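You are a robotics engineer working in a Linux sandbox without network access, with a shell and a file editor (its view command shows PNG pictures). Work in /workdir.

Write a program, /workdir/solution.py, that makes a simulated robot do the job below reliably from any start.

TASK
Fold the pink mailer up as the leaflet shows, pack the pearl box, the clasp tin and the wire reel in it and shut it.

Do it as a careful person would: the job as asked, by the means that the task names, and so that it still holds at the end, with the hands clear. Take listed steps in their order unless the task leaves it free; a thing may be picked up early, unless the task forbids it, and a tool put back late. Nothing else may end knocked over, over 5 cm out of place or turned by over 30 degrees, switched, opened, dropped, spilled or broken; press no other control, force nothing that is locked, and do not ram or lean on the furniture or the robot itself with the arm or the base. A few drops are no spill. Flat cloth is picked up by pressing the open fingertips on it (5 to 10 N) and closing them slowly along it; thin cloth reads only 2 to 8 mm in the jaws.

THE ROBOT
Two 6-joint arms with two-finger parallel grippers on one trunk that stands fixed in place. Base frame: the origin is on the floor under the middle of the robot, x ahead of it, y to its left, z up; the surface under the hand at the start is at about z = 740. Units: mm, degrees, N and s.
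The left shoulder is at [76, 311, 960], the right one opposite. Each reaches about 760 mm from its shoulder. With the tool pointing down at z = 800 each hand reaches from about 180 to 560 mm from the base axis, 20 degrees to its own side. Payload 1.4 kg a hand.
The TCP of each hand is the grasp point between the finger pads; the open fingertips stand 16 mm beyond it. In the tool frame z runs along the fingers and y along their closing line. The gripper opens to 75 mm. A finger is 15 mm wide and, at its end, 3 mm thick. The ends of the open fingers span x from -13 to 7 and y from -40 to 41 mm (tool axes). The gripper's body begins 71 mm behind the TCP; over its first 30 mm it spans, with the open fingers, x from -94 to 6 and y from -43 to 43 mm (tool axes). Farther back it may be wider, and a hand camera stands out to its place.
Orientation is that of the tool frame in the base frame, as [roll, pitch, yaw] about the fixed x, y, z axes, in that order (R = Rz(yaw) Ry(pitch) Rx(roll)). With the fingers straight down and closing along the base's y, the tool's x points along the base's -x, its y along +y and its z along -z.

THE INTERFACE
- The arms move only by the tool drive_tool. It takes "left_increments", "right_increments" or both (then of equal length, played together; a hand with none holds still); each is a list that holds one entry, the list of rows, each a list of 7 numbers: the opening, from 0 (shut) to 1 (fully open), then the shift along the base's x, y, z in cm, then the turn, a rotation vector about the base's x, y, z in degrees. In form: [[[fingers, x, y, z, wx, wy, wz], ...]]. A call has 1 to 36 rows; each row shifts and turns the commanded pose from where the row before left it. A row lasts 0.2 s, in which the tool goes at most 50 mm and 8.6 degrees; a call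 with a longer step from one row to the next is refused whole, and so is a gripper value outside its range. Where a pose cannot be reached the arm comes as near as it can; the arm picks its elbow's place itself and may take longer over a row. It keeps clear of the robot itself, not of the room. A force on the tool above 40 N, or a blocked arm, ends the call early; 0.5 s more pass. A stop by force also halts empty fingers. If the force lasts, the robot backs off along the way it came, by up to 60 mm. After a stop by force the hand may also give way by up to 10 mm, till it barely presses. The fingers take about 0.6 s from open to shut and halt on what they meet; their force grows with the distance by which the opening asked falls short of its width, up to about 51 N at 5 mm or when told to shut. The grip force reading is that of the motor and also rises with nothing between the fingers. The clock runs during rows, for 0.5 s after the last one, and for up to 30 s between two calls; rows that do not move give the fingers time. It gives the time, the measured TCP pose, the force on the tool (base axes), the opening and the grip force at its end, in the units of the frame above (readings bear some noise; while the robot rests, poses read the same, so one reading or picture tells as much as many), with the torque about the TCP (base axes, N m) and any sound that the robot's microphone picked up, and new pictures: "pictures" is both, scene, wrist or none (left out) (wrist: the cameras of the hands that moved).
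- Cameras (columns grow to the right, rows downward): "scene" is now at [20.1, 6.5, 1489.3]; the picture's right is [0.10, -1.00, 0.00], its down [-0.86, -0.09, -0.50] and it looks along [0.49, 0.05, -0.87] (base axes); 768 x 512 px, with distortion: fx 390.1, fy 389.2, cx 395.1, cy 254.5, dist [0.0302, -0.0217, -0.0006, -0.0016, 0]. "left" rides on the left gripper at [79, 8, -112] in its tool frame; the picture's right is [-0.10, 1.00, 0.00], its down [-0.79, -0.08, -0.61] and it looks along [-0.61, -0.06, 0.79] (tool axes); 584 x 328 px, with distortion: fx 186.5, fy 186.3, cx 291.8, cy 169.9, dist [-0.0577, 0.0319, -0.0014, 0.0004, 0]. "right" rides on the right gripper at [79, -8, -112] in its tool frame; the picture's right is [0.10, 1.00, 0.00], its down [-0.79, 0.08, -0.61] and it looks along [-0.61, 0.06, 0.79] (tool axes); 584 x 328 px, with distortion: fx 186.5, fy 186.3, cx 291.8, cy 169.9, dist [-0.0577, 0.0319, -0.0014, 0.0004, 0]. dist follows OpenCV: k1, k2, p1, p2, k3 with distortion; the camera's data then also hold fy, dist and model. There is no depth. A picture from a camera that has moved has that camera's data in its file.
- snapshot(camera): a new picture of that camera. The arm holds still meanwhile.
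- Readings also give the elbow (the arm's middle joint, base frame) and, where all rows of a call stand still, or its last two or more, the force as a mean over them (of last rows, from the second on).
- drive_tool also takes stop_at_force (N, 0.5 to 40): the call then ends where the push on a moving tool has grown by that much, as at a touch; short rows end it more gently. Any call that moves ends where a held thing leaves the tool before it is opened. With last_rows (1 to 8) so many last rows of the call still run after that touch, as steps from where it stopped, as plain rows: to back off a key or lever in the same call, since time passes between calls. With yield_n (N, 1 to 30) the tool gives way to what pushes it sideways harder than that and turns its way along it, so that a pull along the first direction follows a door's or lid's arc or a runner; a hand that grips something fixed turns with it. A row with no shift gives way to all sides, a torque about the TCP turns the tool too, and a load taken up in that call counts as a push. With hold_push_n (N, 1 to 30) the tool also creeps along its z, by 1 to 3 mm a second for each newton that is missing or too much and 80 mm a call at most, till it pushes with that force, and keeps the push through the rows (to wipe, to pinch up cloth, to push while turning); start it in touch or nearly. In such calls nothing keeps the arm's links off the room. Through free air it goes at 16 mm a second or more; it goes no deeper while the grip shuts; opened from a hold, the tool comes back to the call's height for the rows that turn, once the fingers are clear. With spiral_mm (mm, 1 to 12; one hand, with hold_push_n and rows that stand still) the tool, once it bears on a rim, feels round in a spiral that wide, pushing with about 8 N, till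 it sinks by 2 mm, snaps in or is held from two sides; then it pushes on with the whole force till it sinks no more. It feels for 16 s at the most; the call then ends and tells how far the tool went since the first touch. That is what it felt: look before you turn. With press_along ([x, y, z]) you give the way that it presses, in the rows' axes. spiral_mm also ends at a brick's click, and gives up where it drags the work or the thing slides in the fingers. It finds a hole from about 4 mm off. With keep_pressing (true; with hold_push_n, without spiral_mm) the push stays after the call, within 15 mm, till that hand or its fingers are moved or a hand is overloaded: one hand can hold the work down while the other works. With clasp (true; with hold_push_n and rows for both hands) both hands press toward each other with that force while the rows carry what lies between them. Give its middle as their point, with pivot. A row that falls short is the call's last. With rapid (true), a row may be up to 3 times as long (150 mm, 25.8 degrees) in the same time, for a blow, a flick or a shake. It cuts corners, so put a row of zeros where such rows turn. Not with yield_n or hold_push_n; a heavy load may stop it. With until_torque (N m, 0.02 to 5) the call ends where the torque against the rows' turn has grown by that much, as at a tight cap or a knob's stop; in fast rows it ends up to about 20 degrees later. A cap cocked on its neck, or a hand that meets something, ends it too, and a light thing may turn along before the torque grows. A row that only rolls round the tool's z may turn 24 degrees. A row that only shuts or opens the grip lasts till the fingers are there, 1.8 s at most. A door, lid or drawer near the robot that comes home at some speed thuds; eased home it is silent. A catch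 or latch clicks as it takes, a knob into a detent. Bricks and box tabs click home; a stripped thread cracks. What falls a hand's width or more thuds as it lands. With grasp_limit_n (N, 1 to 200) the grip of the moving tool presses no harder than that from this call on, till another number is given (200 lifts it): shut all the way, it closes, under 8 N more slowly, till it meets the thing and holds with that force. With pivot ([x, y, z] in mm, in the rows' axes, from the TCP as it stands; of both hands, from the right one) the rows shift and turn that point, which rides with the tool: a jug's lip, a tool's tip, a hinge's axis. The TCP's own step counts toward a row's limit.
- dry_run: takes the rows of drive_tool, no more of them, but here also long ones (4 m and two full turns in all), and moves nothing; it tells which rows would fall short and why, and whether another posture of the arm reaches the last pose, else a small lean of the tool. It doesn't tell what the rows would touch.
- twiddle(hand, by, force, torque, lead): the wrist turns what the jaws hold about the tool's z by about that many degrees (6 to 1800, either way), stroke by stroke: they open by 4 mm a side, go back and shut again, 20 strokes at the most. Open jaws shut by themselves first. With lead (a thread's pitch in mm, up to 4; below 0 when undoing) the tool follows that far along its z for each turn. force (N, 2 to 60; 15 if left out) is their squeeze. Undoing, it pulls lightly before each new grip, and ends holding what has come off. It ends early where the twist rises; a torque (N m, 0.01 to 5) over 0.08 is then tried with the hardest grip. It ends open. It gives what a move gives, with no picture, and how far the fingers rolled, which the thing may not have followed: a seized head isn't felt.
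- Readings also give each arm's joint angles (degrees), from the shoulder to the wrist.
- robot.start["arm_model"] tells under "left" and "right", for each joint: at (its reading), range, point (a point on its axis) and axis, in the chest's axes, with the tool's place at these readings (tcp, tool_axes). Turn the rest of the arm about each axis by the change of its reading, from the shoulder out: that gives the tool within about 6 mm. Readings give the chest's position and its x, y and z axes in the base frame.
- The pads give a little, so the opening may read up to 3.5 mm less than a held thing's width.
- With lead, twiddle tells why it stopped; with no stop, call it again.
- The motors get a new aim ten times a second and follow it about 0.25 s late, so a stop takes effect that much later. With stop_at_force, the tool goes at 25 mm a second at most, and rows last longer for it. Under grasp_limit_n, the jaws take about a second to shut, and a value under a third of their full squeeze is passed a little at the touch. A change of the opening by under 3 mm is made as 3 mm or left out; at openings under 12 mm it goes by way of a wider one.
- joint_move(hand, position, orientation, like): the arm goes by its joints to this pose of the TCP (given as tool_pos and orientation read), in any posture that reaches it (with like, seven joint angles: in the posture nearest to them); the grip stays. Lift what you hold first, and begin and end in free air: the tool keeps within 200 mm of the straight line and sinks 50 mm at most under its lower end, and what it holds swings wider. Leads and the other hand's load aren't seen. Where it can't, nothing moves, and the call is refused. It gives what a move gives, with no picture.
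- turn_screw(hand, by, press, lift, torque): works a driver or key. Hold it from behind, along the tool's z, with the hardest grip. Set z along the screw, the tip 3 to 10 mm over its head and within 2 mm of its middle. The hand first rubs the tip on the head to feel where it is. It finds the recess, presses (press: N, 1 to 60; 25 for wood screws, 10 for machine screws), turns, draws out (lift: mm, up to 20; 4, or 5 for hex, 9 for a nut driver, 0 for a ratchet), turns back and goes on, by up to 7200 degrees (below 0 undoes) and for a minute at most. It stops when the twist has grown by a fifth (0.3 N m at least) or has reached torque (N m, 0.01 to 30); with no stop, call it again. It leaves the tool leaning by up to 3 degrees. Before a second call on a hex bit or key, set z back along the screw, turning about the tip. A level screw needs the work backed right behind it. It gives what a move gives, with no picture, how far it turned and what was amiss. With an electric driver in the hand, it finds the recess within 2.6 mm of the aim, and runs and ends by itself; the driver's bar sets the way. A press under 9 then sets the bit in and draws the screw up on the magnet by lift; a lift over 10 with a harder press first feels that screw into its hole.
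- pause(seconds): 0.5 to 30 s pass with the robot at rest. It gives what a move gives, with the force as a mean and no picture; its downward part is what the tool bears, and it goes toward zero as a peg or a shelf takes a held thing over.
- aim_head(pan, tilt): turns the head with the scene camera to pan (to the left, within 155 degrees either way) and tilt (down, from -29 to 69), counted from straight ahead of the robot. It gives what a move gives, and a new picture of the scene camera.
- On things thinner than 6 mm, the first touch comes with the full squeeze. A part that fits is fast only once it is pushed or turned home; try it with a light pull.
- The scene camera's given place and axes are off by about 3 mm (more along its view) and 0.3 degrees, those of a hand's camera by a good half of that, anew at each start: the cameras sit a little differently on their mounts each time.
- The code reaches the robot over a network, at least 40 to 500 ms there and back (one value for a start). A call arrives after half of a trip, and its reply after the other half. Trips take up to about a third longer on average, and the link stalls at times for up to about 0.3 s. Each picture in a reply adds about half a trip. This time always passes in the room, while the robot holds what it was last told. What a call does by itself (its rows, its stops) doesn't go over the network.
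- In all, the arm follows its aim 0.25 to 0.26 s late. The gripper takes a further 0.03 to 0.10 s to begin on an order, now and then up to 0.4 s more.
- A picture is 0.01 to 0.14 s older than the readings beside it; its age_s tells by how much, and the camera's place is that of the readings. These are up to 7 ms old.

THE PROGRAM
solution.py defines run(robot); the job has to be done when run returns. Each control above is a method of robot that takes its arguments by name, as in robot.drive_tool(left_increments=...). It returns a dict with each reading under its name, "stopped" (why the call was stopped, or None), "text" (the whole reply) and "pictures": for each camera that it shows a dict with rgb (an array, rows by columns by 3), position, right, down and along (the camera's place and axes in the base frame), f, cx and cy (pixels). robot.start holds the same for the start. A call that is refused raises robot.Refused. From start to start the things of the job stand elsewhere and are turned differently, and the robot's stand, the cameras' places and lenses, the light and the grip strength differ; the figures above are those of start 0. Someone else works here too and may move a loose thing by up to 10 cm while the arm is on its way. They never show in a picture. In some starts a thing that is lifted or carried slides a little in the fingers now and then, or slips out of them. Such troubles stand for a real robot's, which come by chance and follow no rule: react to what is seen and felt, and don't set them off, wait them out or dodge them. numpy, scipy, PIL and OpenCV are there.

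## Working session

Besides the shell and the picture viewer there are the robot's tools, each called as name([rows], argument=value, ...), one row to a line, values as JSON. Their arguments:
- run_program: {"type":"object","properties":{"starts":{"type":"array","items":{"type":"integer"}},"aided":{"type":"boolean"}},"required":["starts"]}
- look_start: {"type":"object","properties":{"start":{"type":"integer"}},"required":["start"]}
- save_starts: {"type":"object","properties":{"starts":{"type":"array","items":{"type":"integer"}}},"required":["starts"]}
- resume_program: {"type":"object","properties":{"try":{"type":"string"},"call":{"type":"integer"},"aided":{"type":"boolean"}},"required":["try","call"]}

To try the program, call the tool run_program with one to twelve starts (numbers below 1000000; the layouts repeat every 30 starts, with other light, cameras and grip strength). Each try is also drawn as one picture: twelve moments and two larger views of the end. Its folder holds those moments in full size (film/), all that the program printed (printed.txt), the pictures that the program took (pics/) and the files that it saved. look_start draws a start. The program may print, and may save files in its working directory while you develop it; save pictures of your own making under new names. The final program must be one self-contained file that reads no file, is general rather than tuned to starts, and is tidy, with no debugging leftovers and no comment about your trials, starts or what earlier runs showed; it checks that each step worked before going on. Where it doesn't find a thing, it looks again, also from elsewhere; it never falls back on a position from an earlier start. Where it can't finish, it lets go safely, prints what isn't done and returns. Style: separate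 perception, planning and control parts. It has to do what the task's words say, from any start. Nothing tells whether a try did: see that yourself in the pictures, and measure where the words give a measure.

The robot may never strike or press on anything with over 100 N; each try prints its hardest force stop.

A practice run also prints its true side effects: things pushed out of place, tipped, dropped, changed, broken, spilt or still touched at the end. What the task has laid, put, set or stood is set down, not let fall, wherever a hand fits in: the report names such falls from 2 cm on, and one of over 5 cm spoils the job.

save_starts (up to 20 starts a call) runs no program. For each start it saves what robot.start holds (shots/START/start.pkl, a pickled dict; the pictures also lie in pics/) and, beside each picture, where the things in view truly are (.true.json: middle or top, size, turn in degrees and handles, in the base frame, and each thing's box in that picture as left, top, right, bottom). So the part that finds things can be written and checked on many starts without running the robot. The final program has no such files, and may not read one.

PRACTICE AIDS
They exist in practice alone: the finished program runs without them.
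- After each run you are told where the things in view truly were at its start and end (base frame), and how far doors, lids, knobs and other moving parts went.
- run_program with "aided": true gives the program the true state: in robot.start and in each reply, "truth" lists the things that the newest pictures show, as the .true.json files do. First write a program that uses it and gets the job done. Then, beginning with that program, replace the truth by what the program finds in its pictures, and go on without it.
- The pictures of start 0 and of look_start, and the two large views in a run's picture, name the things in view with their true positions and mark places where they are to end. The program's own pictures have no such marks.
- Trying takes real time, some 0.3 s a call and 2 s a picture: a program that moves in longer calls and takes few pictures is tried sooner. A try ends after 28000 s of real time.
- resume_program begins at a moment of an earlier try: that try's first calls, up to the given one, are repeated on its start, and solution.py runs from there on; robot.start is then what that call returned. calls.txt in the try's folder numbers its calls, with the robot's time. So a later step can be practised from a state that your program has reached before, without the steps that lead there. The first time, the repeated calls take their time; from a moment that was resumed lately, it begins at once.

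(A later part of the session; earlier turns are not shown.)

```bash
cd /workdir; sed -n 330,860p dev/steps.py | cut -c1-260 > /tmp/s2.txt; head -c 29000 /tmp/s2.txt
```

```text
    M=1.56*max(0,b-max(rest,0.6*(b-6)))
    return Goal(Pose(p,R),0,F.R[:,2]*M/r)
EAR={'back':((86,34,-30),(46,56,-68)),'front':((82,46,0),(88,46,0))}
def ear_step(h,end,b,rest=0,wall=88,extra=0):
    a,c=np.array(EAR[end]); return ear_goal(h,end,b,slant(h,*(a+(c-a)*np.clip(b/152,0,1))),rest,z=26,wall=wall,extra=extra)
def holder(h,X,Y,az,el,roll,press=15,gap=0,z=3):
    R=slant(h,az,el,roll); return Goal(Pose(vec(-SIGN[h]*X,Y,z),R),gap,pressing(R,press,0.1))
def press_on(x,h,g,way):
    way=[vec(-SIGN[h]*a,b,c) for a,b,c in way]
    x.travel(**{h:Goal(g.pose.shifted(way[0]),g.gap)}); x.move(**{h:[Goal(g.pose.shifted(w),g.gap) for w in way[1:]+[EZ*6]]}); x.m.settle(h,tolerance=2)
    x.move(**{h:[Goal(g.pose.shifted(-EZ),g.gap),g]},speed=80,keep_trim=True); x.show('hold',h); x.held=(h,g,way)
def let_go(x):
    h,g,way=x.held; P=Pose(x.tip(h).p,g.pose.R)
    x.move(**{h:[Goal(P,g.gap),Goal(P.shifted(EZ*8),g.gap)]+[Goal(g.pose.shifted(w),g.gap) for w in way[::-1]]},speed=100)
def push(x,goals,share=0.8,**kw):
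    h,g,_=x.held
    x.move(**{OTHER[h]:goals,h:[replace(g,force=g.force-share*p.force*vec(1,1,0)) for p in goals]},**kw)
def wall_moment(a,rest): return 4.94*max(0,a-max(rest,0.6*(a-12)))+25*max(0,a-137)
def front_goal(a,rest=15,X0=28,r=50):
    W='front wall'; P=Mailer(None).folded({W:a}).placements()[W]
    p=P.apply(vec(X0,-56.5-r,-5)); p[2]=max(p[2],8); F=P.R[:,2]*wall_moment(a,rest)/r
    return G(p,slant(RIGHT,50,32,-75),0,F-EX*0.25*F[1])
def front_wall(x,top=152,trace=True):
    h=RIGHT; press_on(x,LEFT,holder(LEFT,-20,33,54,52,-44),[(-30,-40,110),(-5,-10,50)])
    g=front_goal(5); s=Goal(g.pose.shifted(-EY*28))
    x.travel(right=Goal(s.pose.shifted(EZ*70))); x.move(right=s); x.m.settle(h)
    x.move(right=Goal(g.pose.shifted(-EY*4)),speed=40,keep_trim=True)
    for seq in ((20,30,45),(60,75,90),(105,120,135),(143,top)):
        push(x,[front_goal(a) for a in seq],speed=60,keep_trim=True)
        if trace: x.see(); x.show(f'{seq[-1]}',h)
    x.spy.pause(seconds=6); x.see(); x.show('held',h,LEFT)
    g=front_goal(80,rest=90)
    push(x,[front_goal(a,rest=88) for a in (135,120,105,90)]+[Goal(g.pose.shifted(-EY*15)),Goal(g.pose.shifted(vec(40,-25,60)))],speed=80); x.see(); x.show('off',h)
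    park(x,RIGHT); let_go(x)
def ears(x,h,top=150,trace=True,ends=('back','front')):
    press_on(x,OTHER[h],holder(OTHER[h],-58,-9,14,62,12),[(-10,-30,110),(0,-5,50)]); s=SIGN[h]
    for end in ends:
        w=x.spy.ang[end+' wall']; e=END_SIGN[end]
        g=ear_step(h,end,0,wall=w,extra=22); out=Goal(g.pose.shifted(vec(s*50,0,25)))
        x.travel(**{h:out}); x.move(**{h:g}); x.m.settle(h,tolerance=2)
        for seq in ((0,20,45),(70,90),(110,130),(140,top)):
            push(x,[ear_step(h,end,b,wall=w) for b in seq],speed=60)
            if trace: x.see(); x.show(f'{end} {seq[-1]}',h)
        x.m.settle(h); x.spy.pause(seconds=4); x.see(); x.show('held',h)
        g=ear_step(h,end,70,90,wall=w)
        push(x,[ear_step(h,end,b,90,wall=w) for b in (130,110,90)]+[g,Goal(g.pose.shifted(vec(s*70,-20,50)))],speed=80); x.see(); x.show('off',h)
    park(x,h); let_go(x)
def front_goal(a,rest=15,X0=28,r=50):
    W='front wall'; P=Mailer(None).folded({W:a}).placements()[W]; M=wall_moment(a,rest); T=(20,70,110,150)
    R=slant(RIGHT,np.interp(a,T,(30,40,50,50)),np.interp(a,T,(73,62,42,32)),np.interp(a,T,(-60,-65,-75,-75)))
    if a<65:
        p=P.apply(vec(X0,-119.5,-1.5))+R[:,2]*14-EY*5.5; p[2]=max(p[2],7); F=EY*M/(63*sin(a)); c=(0,0,-14)
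    else:
        p=P.apply(vec(X0,-56.5-r,-5)); F=P.R[:,2]*M/r; c=(0,0,0)
    return G(p,R,0,F-EX*0.25*F[1],c)
def front_goal(a,rest=15,X0=28,r=50,S=(75,64,-20),E=(50,32,-75)):
    W='front wall'; P=Mailer(None).folded({W:a}).placements()[W]; M=wall_moment(a,rest)
    R=slant(RIGHT,*(vec(*S)+(vec(*E)-S)*np.clip((a-45)/105,0,1)))
    if a<65:
        p=P.apply(vec(X0,-119.5,-1.5))+R[:,2]*14-EY*5.5; p[2]=max(p[2],7); F=EY*M/(63*sin(a)); c=(0,0,-14)
    else:
        p=P.apply(vec(X0,-56.5-r,-5)); F=P.R[:,2]*M/r; c=(0,0,0)
    return G(p,R,0,F-EX*0.25*F[1],c)
def front_wall(x,top=152,trace=True):
    h=RIGHT; press_on(x,LEFT,holder(LEFT,-78,25,77,51,-25),[(-40,-25,110),(-5,-5,50)]); fg=lambda a,**k: front_goal(a,X0=-28,**k)
    g=fg(15); s=Goal(g.pose.shifted(-EY*16))
    x.travel(right=Goal(s.pose.shifted(EZ*70))); x.move(right=s); x.m.settle(h,tolerance=2)
    for seq in ((20,30,45),(60,75,90),(105,120,135),(143,top)):
        push(x,[fg(a) for a in seq],speed=60)
        if trace: x.see(); x.show(f'{seq[-1]}',h)
    x.m.settle(h); x.spy.pause(seconds=6); x.see(); x.show('held',h,LEFT)
    g=fg(80,rest=90)
    push(x,[fg(a,rest=88) for a in (135,120,105,90)]+[Goal(g.pose.shifted(-EY*15)),Goal(g.pose.shifted(vec(40,-25,60)))],speed=80); x.see(); x.show('off',h)
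    park(x,RIGHT); let_go(x)
def push(x,goals,share=0.8,**kw):
    h,g,_=x.held
    def brace(p):
        side=p.force*vec(1,1,0); down=max(0,-p.force[2]); n=np.linalg.norm(side)
        return replace(g,force=g.force*max(0.65,1-down/30)-share*side*max(0,n-0.35*down)/max(n,1e-6))
    x.move(**{OTHER[h]:goals,h:[brace(p) for p in goals]},**kw)
def ear_step(h,end,b,rest=0,wall=86,extra=0,E=None):
    a,c=np.array(E or EAR[end]); T=(0,45,90,120,152)
    g=ear_goal(h,end,b,slant(h,*(a+(c-a)*np.clip(b/152,0,1))),rest,r=43,z=np.interp(b,T,(10,15,24,17,10)),wall=wall,extra=extra)
    if not rest: g.force=g.force+EZ*np.interp(b,T,(0,0.4,0,-1.2,-1.8))
    return g
EAR={'back':((88,36,60),(12,42,10)),'front':((35,42,-15),(88,46,5))}
def ears(x,h,top=152,trace=True,ends=('back','front')):
    press_on(x,OTHER[h],holder(OTHER[h],-58,-9,14,62,12),[(-10,-30,110),(0,-5,50)]); s=SIGN[h]
    for end in ends:
        w=x.spy.ang[end+' wall']; e=END_SIGN[end]
        g=ear_step(h,end,-32,wall=w); out=Goal(g.pose.shifted(vec(s*50,0,60)))
        x.travel(**{h:out}); x.move(**{h:[Goal(g.pose.shifted(vec(s*25,0,8))),g]}); x.m.settle(h,tolerance=2)
        for seq in ((0,20,45),(70,90),(110,130),(140,top)):
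            push(x,[ear_step(h,end,b,wall=w) for b in seq],speed=60)
            if trace: x.see(); x.show(f'{end} {seq[-1]}',h)
        x.m.settle(h,ignore=EZ); x.spy.pause(seconds=4); x.see(); x.show('held',h)
        g=ear_step(h,end,70,90,wall=w)
        push(x,[ear_step(h,end,b,90,wall=w) for b in (130,110,90)]+[g,Goal(g.pose.shifted(vec(s*70,-20,50)))],speed=80); x.see(); x.show('off',h)
    park(x,h); let_go(x)
def hem_angles(h,a,t): return {h+' outer wall':a,h+' wall top':max(0,(t-18*max(0,1-t/70))/2),h+' inner wall':t-max(0,(t-18*max(0,1-t/70))/2)}
def hem_goal(h,a,t,rho,gap,el,lean,F,Y0=-8,az=90):
    s=SIGN[h]; P=Mailer(None).folded(hem_angles(h,a,t)).placements()[h+' inner wall']
    R=turn(EX*lean)@slant(h,az,el,90); up=R[:,1]*np.sign(R[:,1]@vec(-s*sin(el),0,cos(el)))
    p=P.apply(vec(s*(168.1+rho),Y0,-1.5-3*max(0,1-(a+t-el-40)/50)*0))
    return G(p-up*gap/2,R,gap,(s*F[0],0,F[1]))
HEM=[(8,22,40,0,30,0,(0,0.4)),(30,35,40,0,28,0,(-0.5,0.2)),(52,52,38,0,24,4,(-1,0)),(56,55,36,25,22,6,(-1,0)),(60,57,34,50,20,8,(-1.2,-0.3)),(72,62,30,50,22,12,(-1.8,-0.8)),(88,70,32,50,42,24,(-2,-1.5)),
     (90,100,38,49,66,30,(-2.2,-1.8)),(90,130,40,40,83,30,(-2.6,-1.7)),(90,150,38,28,88,30,(-3,-1.3)),(90,168,36,17,90,30,(-2,-0.5)),(90,180,35,10,90,30,(0,0))]
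def side(x,h,trace=True):
    press_on(x,OTHER[h],holder(OTHER[h],-58,-9,14,62,12),[(-10,-30,110),(0,-5,50)]); s=SIGN[h]; R=slant(h,80,30,90)
    x.travel(**{h:G((s*255,-8,70),R)}); x.move(**{h:G((s*245,-8,8),R)}); x.m.settle(h)
    x.move(**{h:G((s*214,-8,8),R)},speed=40,keep_trim=True); x.see(); x.show('under',h)
    for w in HEM:
        push(x,[hem_goal(h,*w,az=np.interp(w[4],(30,70),(78,90)))],speed=50,grasp_limit_n=20)
        if trace: x.see(); x.show(str(w[:2]),h)
    x.m.set_gap({h:0},limit=20); x.see(); x.show('pinch',h)
    g=x.goal(h); x.m.set_gap({h:30}); x.see(); x.show('open',h)
    x.move(**{h:Goal(g.pose.shifted(-g.pose.R[:,2]*70),30)}); park(x,h); let_go(x)
HEM=[(8,24,45,0,30,0,(0,0.4)),(30,37,45,0,28,0,(-0.5,0.2)),(50,44,45,0,24,4,(-0.8,0)),(55,48,45,30,22,6,(-0.8,0)),(60,54,45,60,20,8,(-1,-0.3)),(70,75,45,60,32,18,(-1.2,-1)),
     (78,100,45,54,60,30,(-1.2,-1.5)),(85,125,43,44,81,30,(-1.5,-1.7)),(89,150,40,29,89,30,(-2,-1.5)),(90,168,36,17,90,30,(-1.5,-0.8)),(90,180,35,10,90,30,(0,0))]
def nudge_goal(h,end,a):
    P=Mailer(None).folded({end+' wall':a}).placements()[end+' wall']
    R=slant(h,*{'back':(96,30,62),'front':(50,48,-10)}[end])
    return Goal(Pose(P.apply(vec(SIGN[h]*78,END_SIGN[end]*(56.5+38),-5)),R),0,P.R[:,2]*(0.9 if a>85 else 0))
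def nudge(x,h):
    s=SIGN[h]
    for end in ('back','front'):
        g=nudge_goal(h,end,50); out=Goal(g.pose.shifted(vec(s*75,0,35) if end=='back' else vec(s*20,-10,60)))
        x.travel(**{h:out}); x.move(**{h:g}); x.m.settle(h,tolerance=2)
        push(x,[nudge_goal(h,end,a) for a in (70,93)],speed=40); x.m.settle(h); x.see(); x.show('nudge',h)
        push(x,[nudge_goal(h,end,65),out]+([Goal(out.pose.shifted(vec(s*30,-60,40)))] if end=='back' else []))
def side(x,h,trace=True,fix=True):
    press_on(x,OTHER[h],holder(OTHER[h],-58,-9,14,62,12),[(-10,-30,110),(0,-5,50)]); s=SIGN[h]; R=slant(h,78,30,90)
    if fix: nudge(x,h)
    x.travel(**{h:G((s*255,-8,70),R)}); x.move(**{h:G((s*245,-8,8),R)}); x.m.settle(h)
    x.move(**{h:G((s*217,-8,8),R)},speed=40,keep_trim=True)
    for k,w in enumerate(HEM):
        push(x,[hem_goal(h,*w,az=np.interp(w[4],(30,70),(78,90)))],speed=50,grasp_limit_n=20)
        if trace and k>1 and k!=3: x.see(); x.show(str(w[:2]),h)
    x.m.set_gap({h:0},limit=20); x.see(); x.show('pinch',h)
    g=x.goal(h); x.m.set_gap({h:30})
    x.move(**{h:Goal(g.pose.shifted(-g.pose.R[:,2]*70),30)}); park(x,h); let_go(x)
def nudge_goal(h,end,a,O=None):
    P=Mailer(None).folded({end+' wall':a}).placements()[end+' wall']
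    R=slant(h,*(O or {'back':(84,36,0),'front':(35,48,-10)}[end])); X,r={'back':(112,125),'front':(70,45)}[end]
    return Goal(Pose(P.apply(vec(SIGN[h]*X,END_SIGN[end]*(56.5+r),-5)),R),0,P.R[:,2]*(40/r if a>85 else 0))
def nudge(x,h):
    s=SIGN[h]
    for end in ('back','front'):
        g=nudge_goal(h,end,52); out=Goal(g.pose.shifted(vec(s*70,-15,25) if end=='back' else vec(s*20,-10,60)))
        x.travel(**{h:out}); x.move(**{h:g}); x.m.settle(h,tolerance=2)
        push(x,[nudge_goal(h,end,a) for a in (70,94)],speed=50); x.m.settle(h); x.see(); x.show('nudge',h)
        g=nudge_goal(h,end,80); push(x,[g,Goal(g.pose.shifted(vec(s*90,0,20) if end=='back' else vec(s*20,-10,60)))]+([Goal(g.pose.shifted(vec(s*120,-90,20)))] if end=='back' else []))
HEM=[(8,24,45,0,30,0,(0,0.4)),(30,37,45,0,28,0,(-0.5,0.2)),(50,44,45,0,24,4,(-0.8,0)),(55,48,45,30,22,6,(-0.8,0)),(60,54,45,60,20,8,(-1,-0.3)),(70,75,45,60,32,18,(-1.2,-1)),
     (78,100,47,56,60,30,(-1.2,-1.5)),(85,125,50,50,81,30,(-1.5,-2)),(89,150,50,36,89,30,(-2,-2.5))]
def side(x,h,trace=True,fix=True):
    press_on(x,OTHER[h],holder(OTHER[h],-58,-9,14,62,12),[(-10,-30,110),(0,-5,50)]); s=SIGN[h]; R=slant(h,78,30,90)
    if fix: nudge(x,h)
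    x.travel(**{h:G((s*255,-8,70),R)}); x.move(**{h:G((s*245,-8,8),R)}); x.m.settle(h)
    x.move(**{h:G((s*217,-8,8),R)},speed=40,keep_trim=True)
    for k,w in enumerate(HEM):
        push(x,[hem_goal(h,*w,az=np.interp(w[4],(30,70),(78,90)))],speed=50)
        if trace and k>5: x.see(); x.show(str(w[:2]),h)
def wing_point(h,b,r=40,along=62,lift=5,bw=87,lid=0):
    P=Mailer(None).folded({'back wall':bw,'lid':lid,h+' lid wing':b}).placements()[h+' lid wing']
    return P.apply(vec(SIGN[h]*(87+r),119.5+along,lift)),P.R[:,2]
def flatten(x,h):
    R=slant(h,35,40,0); g=lambda b: G(wing_point(h,b)[0],R)
    x.travel(**{h:Goal(g(45).pose.shifted(-R[:,2]*50))}); x.move(**{h:[g(45),g(15),g(-18)]},speed=60); x.m.settle(h,tolerance=2); x.see(); x.show('flat',h)
    x.move(**{h:[g(20),Goal(g(20).pose.shifted(-R[:,2]*70))]})
def side(x,h,trace=True,fix=True):
    press_on(x,OTHER[h],holder(OTHER[h],-58,-9,14,62,12),[(-10,-30,110),(0,-5,50)]); s=SIGN[h]; R=slant(h,78,30,90)
    if fix: nudge(x,h)
    else: flatten(x,h)
    x.travel(**{h:G((s*255,-8,70),R)}); x.move(**{h:G((s*245,-8,8),R)}); x.m.settle(h)
    x.move(**{h:G((s*217,-8,8),R)},speed=40,keep_trim=True)
    push(x,[hem_goal(h,*w,az=np.interp(w[4],(30,70),(78,90))) for w in HEM]+[hem_goal(h,90,166,48,22,90,30,(-1,-2))],speed=50); x.see(); x.show('166',h)
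    g=hem_goal(h,90,180,45,10,90,30,(0,0)); push(x,[replace(g,gap=20)],speed=50)
    x.m.set_gap({h:0},limit=200); x.see(); x.show('pinch',h)
    x.m.set_gap({h:30}); x.move(**{h:Goal(g.pose.shifted(-g.pose.R[:,2]*70),30)})
    R=slant(h,40,70,0)
    x.move(**{h:[G((s*94,-5,85),R),G((s*94,-5,71),R)]}); x.m.settle(h,tolerance=2)
    x.move(**{h:[G((s*94,-5,66),R),Goal(Pose(vec(s*94,-5,66),R),0,pressing(R,14,0.1))]},speed=50,keep_trim=True)
    x.move(**{h:[G((s*94,-5,68),R),G((s*94,-5,110),R)]}); x.see(); x.show('off',h)
    park(x,h); let_go(x)
TRAY={'back wall':88,'front wall':88,**{f'{h} {n}':v for h in SIDES for n,v in (('back ear',90),('front ear',90),('outer wall',90),('wall top',81),('inner wall',98))}}
def lid_angles(lid,wing=88,tuck=0): return {**TRAY,'lid':lid,'tuck':tuck,'left lid wing':wing,'right lid wing':wing}
def wing_goal(h,b,lid,phi=58,d=22,a=66,gap=0,back=0,down=0):
    s=SIGN[h]; P=Mailer(None).folded(lid_angles(lid,b)).placements()[h+' lid wing']
    T=P@Pose(vec(s*(87+d),119.5+a,0),tool_axes(-vec(s*cos(phi),sin(phi),0),vec(s*sin(phi),-cos(phi),0)))
    return Goal(T.shifted(-T.R[:,2]*back),gap,-EZ*down)
def seat(x,h):
    s=SIGN[h]; g=x.goal(h); x.move(**{h:Goal(g.pose.shifted(-g.pose.R[:,2]*70),30)})
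    R=slant(h,40,70,0)
    x.move(**{h:[G((s*94,-5,85),R),G((s*94,-5,71),R)]}); x.m.settle(h,tolerance=2)
    x.move(**{h:[G((s*94,-5,66),R),Goal(Pose(vec(s*94,-5,66),R),0,pressing(R,14,0.1))]},speed=50,keep_trim=True)
    x.move(**{h:[G((s*94,-5,68),R),G((s*94,-5,110),R)]}); x.see(); x.show('off',h)
def wings(x,lid0=0,trace=True,top=92,low=47):
    def both(b,lid,**k): return {h:wing_goal(h,b,lid,56,30,74,**k) for h in SIDES}
    def path(L): return {h:[p[h] for p in L] for h in SIDES}
    x.travel(**both(0,lid0,gap=36,back=70)); x.move(**both(0,lid0,gap=36)); x.m.settle(*SIDES)
    x.m.set_gap({h:0 for h in SIDES},limit=200); x.see(); x.show('grip',*SIDES)
    x.move(**path([both(b,0,down=1) for b in np.linspace(0,top,7)[1:]]),speed=70); x.m.settle(*SIDES,tolerance=1.5); x.see(); x.show('in',*SIDES)
    for seq in ((10,20),(30,40,low)):
        x.move(**path([both(90,a,down=2) for a in seq]),speed=50); x.see(); x.show(f'lid {seq[-1]}',*SIDES)
    x.spy.pause(seconds=3)
    x.move(**both(88,low,gap=14),rest=2); x.see(); x.show('open',*SIDES)
    x.move(**both(86,low,gap=14,back=45),speed=60); x.see(); x.show('out',*SIDES)
def backstop(X0=5,az=92,el=40,press=10):
    R=slant(LEFT,az,el,90); return Goal(Pose(vec(X0,67,4),R),0,pressing(R,press,0.2))
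def tuck_goal(lid,t,r=48,X0=-5,load=1,S=(100,50,10),E=(50,42,-10),lift=4.5,low=0):
    P=Mailer(None).folded(lid_angles(lid,88,t)).placements()['tuck']; n,u=P.R[:,2],P.R[:,1]
    R=slant(RIGHT,*(vec(*S)+(vec(*E)-S)*np.clip((lid+t-60)/110,0,1)))
    N=4.3*(t-0.6*max(0,t-12))/r; Ml=4.5*max(0,lid-max(24,0.6*(lid-12)))+2*max(0,lid-24)
    T=np.clip((Ml-N*(r+109.5*cos(t)))/(109.5*max(sin(t),0.2)),-0.7*N,0.7*N)
    return Goal(Pose(P.apply(vec(X0,229+r,-lift)),R),0,load*(N*n+T*u))
TUCK=[(24,0),(40,5),(55,14),(59,30),(56,60),(51,90),(51,113),(60,115),(68,114)]
def backstop(X0=-22,az=95,el=34,press=9):
    R=slant(LEFT,az,el,90); return Goal(Pose(vec(X0,67,5),R),0,pressing(R,press,0.2))
def tuck(x,trace=True,r=40,X0=-22):
    g=backstop(); tg=lambda a,t,**k: tuck_goal(a,t,r,X0,**k)
    x.travel(left=G((-190,-40,170),slant(LEFT,50,45,30))); 
    x.travel(left=Goal(g.pose.shifted(vec(-110,30,70)))); x.move(left=[Goal(g.pose.shifted(vec(0,20,12))),Goal(g.pose.shifted(EZ*5))]); x.m.settle(LEFT,tolerance=2)
    x.move(left=[Goal(g.pose.shifted(-EZ*2)),g],speed=80,keep_trim=True)
    x.travel(right=G((190,-40,190),slant(RIGHT,60,45,0))); s=tg(10,0,load=0)
    x.travel(right=Goal(s.pose.shifted(vec(170,10,30)))); x.move(right=s); x.m.settle(RIGHT,tolerance=2); x.see(); x.show('ready',LEFT,RIGHT)
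    for a,t in TUCK[1:]:
        x.move(right=tg(a,t),speed=40); x.see(); x.show(f'{a} {t}',RIGHT)
    x.m.settle(RIGHT); x.see(); x.show('settled',LEFT,RIGHT)
def backstop(X0=-12,az=96,el=34,press=9):
    R=slant(LEFT,az,el,89); return Goal(Pose(vec(X0,67,5),R),0,pressing(R,press,0.2))
def tuck(x,trace=True,r=42,X0=-10):
    g=backstop(); tg=lambda a,t,**k: tuck_goal(a,t,r,X0,S=(102,35,0),**k)
    x.move(**{h:Goal(x.goal(h).pose.shifted(vec(SIGN[h]*130,0,30))) for h in SIDES})
    s=tg(12,0,load=0)
    x.travel(left=Goal(g.pose.shifted(vec(-170,25,90))),right=Goal(s.pose.shifted(vec(170,10,10)))); x.see(); x.show('gate')
    x.move(left=[Goal(g.pose.shifted(vec(0,15,10))),Goal(g.pose.shifted(EZ*5))],right=s); x.m.settle(LEFT,RIGHT,tolerance=2)
    x.move(left=[Goal(g.pose.shifted(-EZ*2)),g],speed=80,keep_trim=True)
    x.see(); x.show('ready',LEFT,RIGHT)
    for a,t in TUCK[1:]:
        x.move(right=tg(a,t),speed=40); x.see(); x.show(f'{a} {t}',RIGHT)
    x.m.settle(RIGHT); x.see(); x.show('settled',LEFT,RIGHT)
def tuck_grip(lid,t,phi=60,X0=62,r=36,gap=0,back=0,flip=1,F=(0,0,0)):
    P=Mailer(None).folded(lid_angles(lid,88,t)).placements()['tuck']
    T=P@Pose(vec(X0,229+r,0),tool_axes(-vec(sin(phi),cos(phi),0),flip*vec(-cos(phi),sin(phi),0)))
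    return Goal(T.shifted(-T.R[:,2]*back),gap,vec(*F))
def stop_goal(X0=0,az=98,el=30,roll=80,F=0,z=52,off=0):
    return Goal(Pose(vec(X0,64+off,z),slant(LEFT,az,el,roll)),0,-EY*F)
def lid_goal(lid,a=26,X0=-15,O=(98,42,20),N=0,steep=25,lift=4.5):
    P=Mailer(None).folded(lid_angles(lid)).placements()['lid']; n,u=P.R[:,2],P.R[:,1]
    return Goal(Pose(P.apply(vec(X0,119.5+a,-lift)),slant(LEFT,*O)),0,N*(n-u*np.tan(np.radians(steep))))
def tuck(x,trace=True,r=45,XR=-15,XL=-28,path=None):
    lg=lambda a,N,**k: lid_goal(a,26,XL,(105,28,20),N,**k); tg=lambda a,t,**k: tuck_goal(a,t,r,XR,S=(100,35,0),**k)
    x.travel(**{h:G((SIGN[h]*210,-20,150),slant(h,45,40,0)) for h in SIDES})
    s=lg(24,0,lift=16); x.travel(left=Goal(s.pose.shifted(vec(-120,0,25))))
    x.move(left=s); x.m.settle(LEFT); x.see(); x.show('ready',LEFT)
    for a,N in ((24,1),(32,2),(42,3.5),(52,5)):
        x.move(left=lg(a,N),speed=30,keep_trim=True); x.see(); x.show(f'lid {a}',LEFT)
    a0=x.spy.ang['lid']; s=tg(a0-10,0,load=0)
    x.travel(right=Goal(s.pose.shifted(vec(130,0,30)))); x.move(right=s); x.m.settle(RIGHT,tolerance=2)
    for a,t in path or [(58,8),(63,22),(64,40),(61,60),(56,80),(53,100),(53,114),(61,116)]:
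        x.move(right=tg(a,t),left=lg(a,3.5),speed=40,keep_trim=True); x.see(); x.show(f'{a} {t}',LEFT,RIGHT)
def curl_goal(lid,t,phi=70,X0=62,r=38,gap=0,back=0,load=0):
    P=Mailer(None).folded(lid_angles(lid,0,t)).placements(); L=P['lid']
    T=P['tuck']@Pose(vec(X0,229+r,0),tool_axes(-vec(sin(phi),cos(phi),0),vec(-cos(phi),sin(phi),0)))
    M=4.3*(t-0.6*max(0,t-12))-4.5*(lid+0.6*max(0,-lid-12))
    return Goal(T.shifted(-T.R[:,2]*back),gap,-load*L.R[:,2]*M/109.5,T.inverse().apply(L.apply(vec(10,229,0))))
def curl(x,lid0=0,top=138,lean=-33,trace=True,rest=8):
    h=RIGHT
    x.travel(right=G((230,-20,170),slant(h,60,35,0)))
    x.travel(right=curl_goal(lid0,0,gap=36,back=55)); x.move(right=curl_goal(lid0,0,gap=36)); x.m.settle(h)
    x.m.set_gap({h:0},limit=200); x.see(); x.show('grip',h)
    for seq in ((0.15,0.3),(0.45,0.6),(0.75,0.9,1)):
        push(x,[curl_goal(lean*s,top*s,load=1) for s in seq],speed=70)
        if trace: x.see(); x.show(f'{seq[-1]}',h)
    x.m.settle(h,tolerance=2); x.spy.pause(seconds=3); x.see(); x.show('held',h,LEFT); print(x.m[h].q)
    push(x,[curl_goal(lean*s,top*s) for s in (0.8,0.62)],speed=80); x.see(); x.show('back',h)
    push(x,[curl_goal(lean*s+4*(1-s),max(rest,top*s)) for s in (0.4,0.2,0)],speed=80); x.see(); x.show('straight',h)
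    x.move(right=[curl_goal(4,rest,gap=30),curl_goal(4,rest,gap=30,back=55)],speed=50); x.see(); x.show('off',h)
def wall_grip(h,Y=-15,z=42,el=55,gap=0,back=0,press=0):
    R=slant(h,0,el,0); return Goal(Pose(vec(SIGN[h]*94.5,Y,z)-R[:,2]*back,R),gap,-EZ*press)
def take_wall(x,h,press=5):
    x.travel(**{h:wall_grip(h,gap=36,back=65)}); x.move(**{h:wall_grip(h,gap=36)}); x.m.settle(h)
    x.m.set_gap({h:0},limit=20); g=wall_grip(h,press=press); x.move(**{h:g},keep_trim=True); x.held=(h,g,[]); x.show('wall',h)
def leave_wall(x,h):
    x.move(**{h:[wall_grip(h),wall_grip(h,gap=36)]},rest=2); x.move(**{h:wall_grip(h,gap=36,back=70)})
def bend_goal(lid,t,phi=60,X0=62,r=38,gap=0,back=0,load=0,flip=1):
    P=Mailer(None).folded(lid_angles(lid,85,t)).placements(); L=P['lid']
    T=P['tuck']@Pose(vec(X0,229+r,0),tool_axes(-vec(sin(phi),cos(phi),0),flip*vec(-cos(phi),sin(phi),0)))
    M=4.3*(t-0.5*max(0,t-20))+35*(t>0)-4.5*(lid-24)
    return Goal(T.shifted(-T.R[:,2]*back),gap,-load*L.R[:,2]*M/109.5,T.inverse().apply(L.apply(vec(10,229,0))))
def top_holder(h,Y=-5,O=(60,60,0),press=14):
    R=slant(h,*O); return Goal(Pose(vec(SIGN[h]*95,Y,66),R),0,pressing(R,press,0.1))
def tuck_goal(lid,t,r=39,X0=0,load=1,S=(40,70,0),E=(20,35,0),lift=5,rest=36,mu=0.6):
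    P=Mailer(None).folded(lid_angles(lid,85,t)).placements()['tuck']; n,u=P.R[:,2],P.R[:,1]
    R=slant(RIGHT,*(vec(*S)+(vec(*E)-S)*np.clip((lid+t-66)/100,0,1)))
    N=(35+4.3*(t-max(rest,0.5*t-4)))/r; Ml=4.5*(lid-max(16,0.5*lid-6))+70
    T=np.clip((Ml-N*(r+109.5*cos(t)))/(109.5*max(sin(t),0.2)),-mu*N,mu*N)
    return Goal(Pose(P.apply(vec(X0,229+r,-lift)),R),0,load*(N*n+T*u))
TUCK=[(24,42),(36,54),(44,72),(48,92),(50,111),(59,112),(67,109)]
def bend(x,top=72,L1=16,X0=40):
    h=RIGHT; L0=x.spy.ang['lid']; bg=lambda L,t,**k: bend_goal(L,t,10,X0,30,flip=-1,**k)
    x.travel(right=bg(L0,0,gap=40,back=50)); x.move(right=bg(L0,0,gap=40)); x.m.settle(h,tolerance=2)
    x.m.set_gap({h:0},limit=200); x.see(); x.show('grip',h)
    push(x,[bg(L0+(L1-L0)*min(1,2*s),top*s,load=1) for s in (0.25,0.5,0.75,1)],speed=70); x.spy.pause(seconds=3); x.see(); x.show('bent',h)
    push(x,[bg(26,45),bg(26,42,gap=30),bg(26,42,gap=30,back=45)],speed=70); x.see(); x.show('off',h)
def tuck(x):
    h=RIGHT; tg=lambda L,t,**k: tuck_goal(L,t,S=(22,72,0),E=(10,36,-80),**k); a=x.spy.ang
    s=tg(a['lid'],a['tuck'],load=0,lift=25)
    x.move(right=Goal(x.goal(h).pose.shifted(EZ*60))); x.travel(right=s); x.m.settle(h,tolerance=2); x.move(right=tg(a['lid'],a['tuck'],load=0),speed=40,keep_trim=True); x.see(); x.show('ready',h)
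    for L,t in TUCK[1:]:
        push(x,[tg(L,t)],speed=40,keep_trim=True); x.see(); x.show(f'{L} {t}',h)
    x.m.settle(h); x.see(); x.show('settled',LEFT,RIGHT)
def bend(x,top=58,L1=31,X0=40,low=66):
    h=RIGHT; L0=x.spy.ang['lid']; bg=lambda L,t,**k: bend_goal(L,t,10,X0,30,flip=-1,**k)
    x.travel(right=bg(L0+3,0,gap=40,back=50)); x.move(right=bg(L0+3,0,gap=40)); x.m.settle(h,tolerance=2)
    x.m.set_gap({h:0},limit=200); x.see(); x.show('grip',h)
    push(x,[bg(L,0,load=1.5) for L in np.linspace(L0,low,4)[1:]],speed=70); x.spy.pause(seconds=2); x.see(); x.show('low',h)
    push(x,[bg(low+(L1-low)*s,top*s,load=1) for s in (0.25,0.5,0.75,1)],speed=70); x.spy.pause(seconds=3); x.see(); x.show('bent',h)
    push(x,[bg(36,36),bg(36,33,gap=30),bg(36,33,gap=30,back=45)],speed=70); x.see(); x.show('off',h)
def tuck_goal(lid,t,r=39,X0=0,load=1,S=(40,70,0),E=(20,35,0),lift=5,rest=25,mu=0.7):
    P=Mailer(None).folded(lid_angles(lid,85,t)).placements()['tuck']; n,u=P.R[:,2],P.R[:,1]
    R=slant(RIGHT,*(vec(*S)+(vec(*E)-S)*np.clip((lid+t-66)/100,0,1)))
    N=(35+4.3*(t-max(rest,0.5*t-4)))/r; Ml=4.5*(lid-26)+120
    T=np.clip((Ml-N*(r+109.5*cos(t)))/(109.5*max(sin(t),0.2)),-mu*N,mu*N)
    return Goal(Pose(P.apply(vec(X0,229+r,-lift)),R),0,load*(N*n+T*u))
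TUCK=[(34,33),(46,48),(50,70),(50,92),(51,110),(59,111),(67,109)]
def wing_push(h,b,lid,O=(80,38,0),d=35,a=70,load=1,lift=4.5,drag=0):
    s=SIGN[h]; P=Mailer(None).folded(lid_angles(lid,b,76)).placements(); W=P[h+' lid wing']
    p=W.apply(vec(s*(87+d),119.5+a,-lift)); N=(20+2.65*(b-max(32,0.5*b)))/d*(b>40)
    arm=(p-P['lid'].apply(vec(0,119.5,0)))*vec(0,1,1)
    return Goal(Pose(p,slant(h,*O)),0,load*(N*W.R[:,2]+drag/2*np.cross(EX,arm)/(arm@arm)))
def lid_push(L,t,a=55,X0=-35,O=(80,50,0),lift=4.5,load=1,r=43):
    P=Mailer(None).folded(lid_angles(L,88,t)).placements()['lid']
    Ml=4.5*(L-max(22,0.5*L-6))+120-tuck_force(t,r)*(r+109.5*cos(t))
    return Goal(Pose(P.apply(vec(X0,119.5+a,-lift)),slant(LEFT,*O)),0,load*P.R[:,2]*max(Ml,40)/a)
def tuck_force(t,r): return max(0,35+4.3*(t-68))/r
def tuck_push(L,t,r=43,X0=15,S=(40,60,0),E=(20,35,-60),lift=5,load=1):
    P=Mailer(None).folded(lid_angles(L,88,t)).placements()['tuck']
    R=slant(RIGHT,*(vec(*S)+(vec(*E)-S)*np.clip((L+t-105)/65,0,1)))
    return Goal(Pose(P.apply(vec(X0,229+r,-lift)),R),0,load*tuck_force(t,r)*P.R[:,2])
SHUT=[(32,76),(41,88),(49,102),(54,112),(62,112),(68,110)]
def uncurl(x,lean=-33,top=138):
    h=RIGHT
    push(x,[curl_goal(lean*0.8,top*0.8),curl_goal(-14,84),curl_goal(5,74),curl_goal(24,68)],speed=80); x.spy.pause(seconds=1.5); x.see(); x.show('fwd',h)
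    x.move(right=[curl_goal(6,74),curl_goal(6,74,gap=30),curl_goal(6,74,gap=30,back=55)],speed=60); x.see(); x.show('off',h)
def crease_wings(x,top=70):
    def both(b,lid,**k): return {h:wing_goal(h,b,lid,52,33,74,**k) for h in SIDES}
    def path(L): return {h:[p[h] for p in L] for h in SIDES}
    L=x.spy.ang['lid']+x.spy.ang['back wall']-88
    x.travel(**both(0,L,gap=36,back=50)); x.move(**both(0,L,gap=36)); x.m.settle(*SIDES)
    x.m.set_gap({h:0 for h in SIDES},limit=200); x.see(); x.show('grip',*SIDES)
    x.move(**path([both(b,2,down=1) for b in np.linspace(0,top,5)[1:]]),speed=70); x.m.settle(*SIDES,tolerance=1.5); x.spy.pause(seconds=3); x.see(); x.show('in',*SIDES)
    x.move(**path([both(42,2),both(42,2,gap=24),both(42,2,gap=24,back=50)]),speed=70); x.see(); x.show('out',*SIDES)
def push_wings(x,low=56,O=(85,32,100)):
    def both(b,lid,**k): return {h:wing_push(h,b,lid,O,**k) for h in SIDES}
    def path(L): return {h:[p[h] for p in L] for h in SIDES}
    a=x.spy.ang; L=a['lid']+a['back wall']-88; s={h:wing_push(h,a[h+' lid wing'],L,O,load=0,lift=18) for h in SIDES}
    x.travel(**{h:Goal(s[h].pose.shifted(vec(SIGN[h]*45,-15,10))) for h in SIDES}); x.move(**s); x.m.settle(*SIDES,tolerance=2); x.see(); x.show('ready',*SIDES)
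    x.move(**path([both(b,2) for b in (42,60,78,96)]),speed=50); x.m.settle(*SIDES,tolerance=1.5); x.see(); x.show('in',*SIDES)
    for seq in ((12,24),(35,45,low)):
        x.move(**path([both(96,L,drag=35+4.5*(L-max(0,0.5*L-6))) for L in seq]),speed=50); x.see(); x.show(f'lid {seq[-1]}',*SIDES)
    x.spy.pause(seconds=3)
    x.move(**path([both(92,40,drag=40),both(88,34,load=0),both(88,34,load=0,lift=50)]),speed=50); x.see(); x.show('off',*SIDES)
def shut(x):
    a=x.spy.ang; L,t=a['lid']+a['back wall']-88,a['tuck']
    lp=lambda L,t,**k: lid_push(L,t,X0=-5,O=(90,56,70),**k); tp=lambda L,t,**k: tuck_push(L,t,X0=18,S=(60,70,-50),E=(15,42,-85),**k)
    x.travel(**{h:G((SIGN[h]*170,0,190),slant(h,70,50,30 if h==LEFT else -30)) for h in SIDES})
    x.travel(left=Goal(lp(L,t,load=0,lift=25).pose.shifted(vec(-60,0,30))),right=Goal(tp(L,t,load=0,lift=30).pose.shifted(vec(40,0,10))))
    x.move(left=lp(L,t,load=0,lift=14),right=tp(L,t,load=0,lift=14)); x.m.settle(*SIDES,tolerance=2); x.see(); x.show('ready',*SIDES)
    for L,t in SHUT:
        x.move(left=lp(L,t),right=tp(L,t),speed=40,keep_trim=True); x.see(); x.show(f'{L} {t}',*SIDES)
    x.m.settle(*SIDES); x.see(); x.show('settled',*SIDES)
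def front_grip(h,X=38,z=40,el=55,gap=0,back=0,press=0):
    R=slant(h,90,el,0); return Goal(Pose(vec(SIGN[h]*X,-57,z)-R[:,2]*back,R),gap,-EZ*press)
def take_front(x,h,press=9):
    x.travel(**{h:front_grip(h,gap=36,back=70)}); x.move(**{h:front_grip(h,gap=36)}); x.m.settle(h)
    x.m.set_gap({h:0},limit=200); g=front_grip(h,press=press); x.move(**{h:g},keep_trim=True); x.held=(h,g,[]); x.show('front',h)
def leave_front(x,h):
    x.move(**{h:[front_grip(h),front_grip(h,gap=36)]},rest=2); x.move(**{h:front_grip(h,gap=36,back=70)}); x.held=None
def fold_wing_goal(h,b,lid=0,d=38,a=66,el=30,az=92,load=1,wide=None,lift=0):
    s=SIGN[h]; L=Mailer(None).folded(lid_angles(lid)).placements()['lid']
    n=vec(-s*sin(b),0,cos(b)); p=vec(s*(87+d*cos(b)),119.5+a,d*sin(b))-n*(lift+np.interp(b,(0,90,120),(5,3,1.5)))
    gap=wide or np.interp(b,(90,105,120,180),(58,p[2]+10,p[2]+2,p[2]+1.5))
    p[2]-=np.interp(b,(80,110),(1.5,0))
    N=(20+1.33*b)/d*(b>0); F=vec(-s*N*np.interp(b,(0,30,90,120,150),(0,0.7,1,0.75,0.4)),0,N*max(0,cos(b))*0.7)
    R=slant(h,az,el,0); up=R[:,1]*np.sign(-R[1,1])
    return Goal(Pose(L.apply(p)-up*gap/2,R),gap,load*(L.R@F-EZ*0.3*N),vec(0,gap/2*np.sign(-R[1,1]),0))
def heading_axes(hd,el):
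    d=vec(cos(hd),sin(hd),0); return tool_axes(d*cos(el)-EZ*sin(el),-d)
def item_pose(p,R,floor=0): return Pose(vec(p[0],p[1],floor+8)+R[:,2]*5,R)
def pick(x,h,name,el=57):
    it=x.spy.items[name]; c=vec(*it['centre'][:2]); 
```

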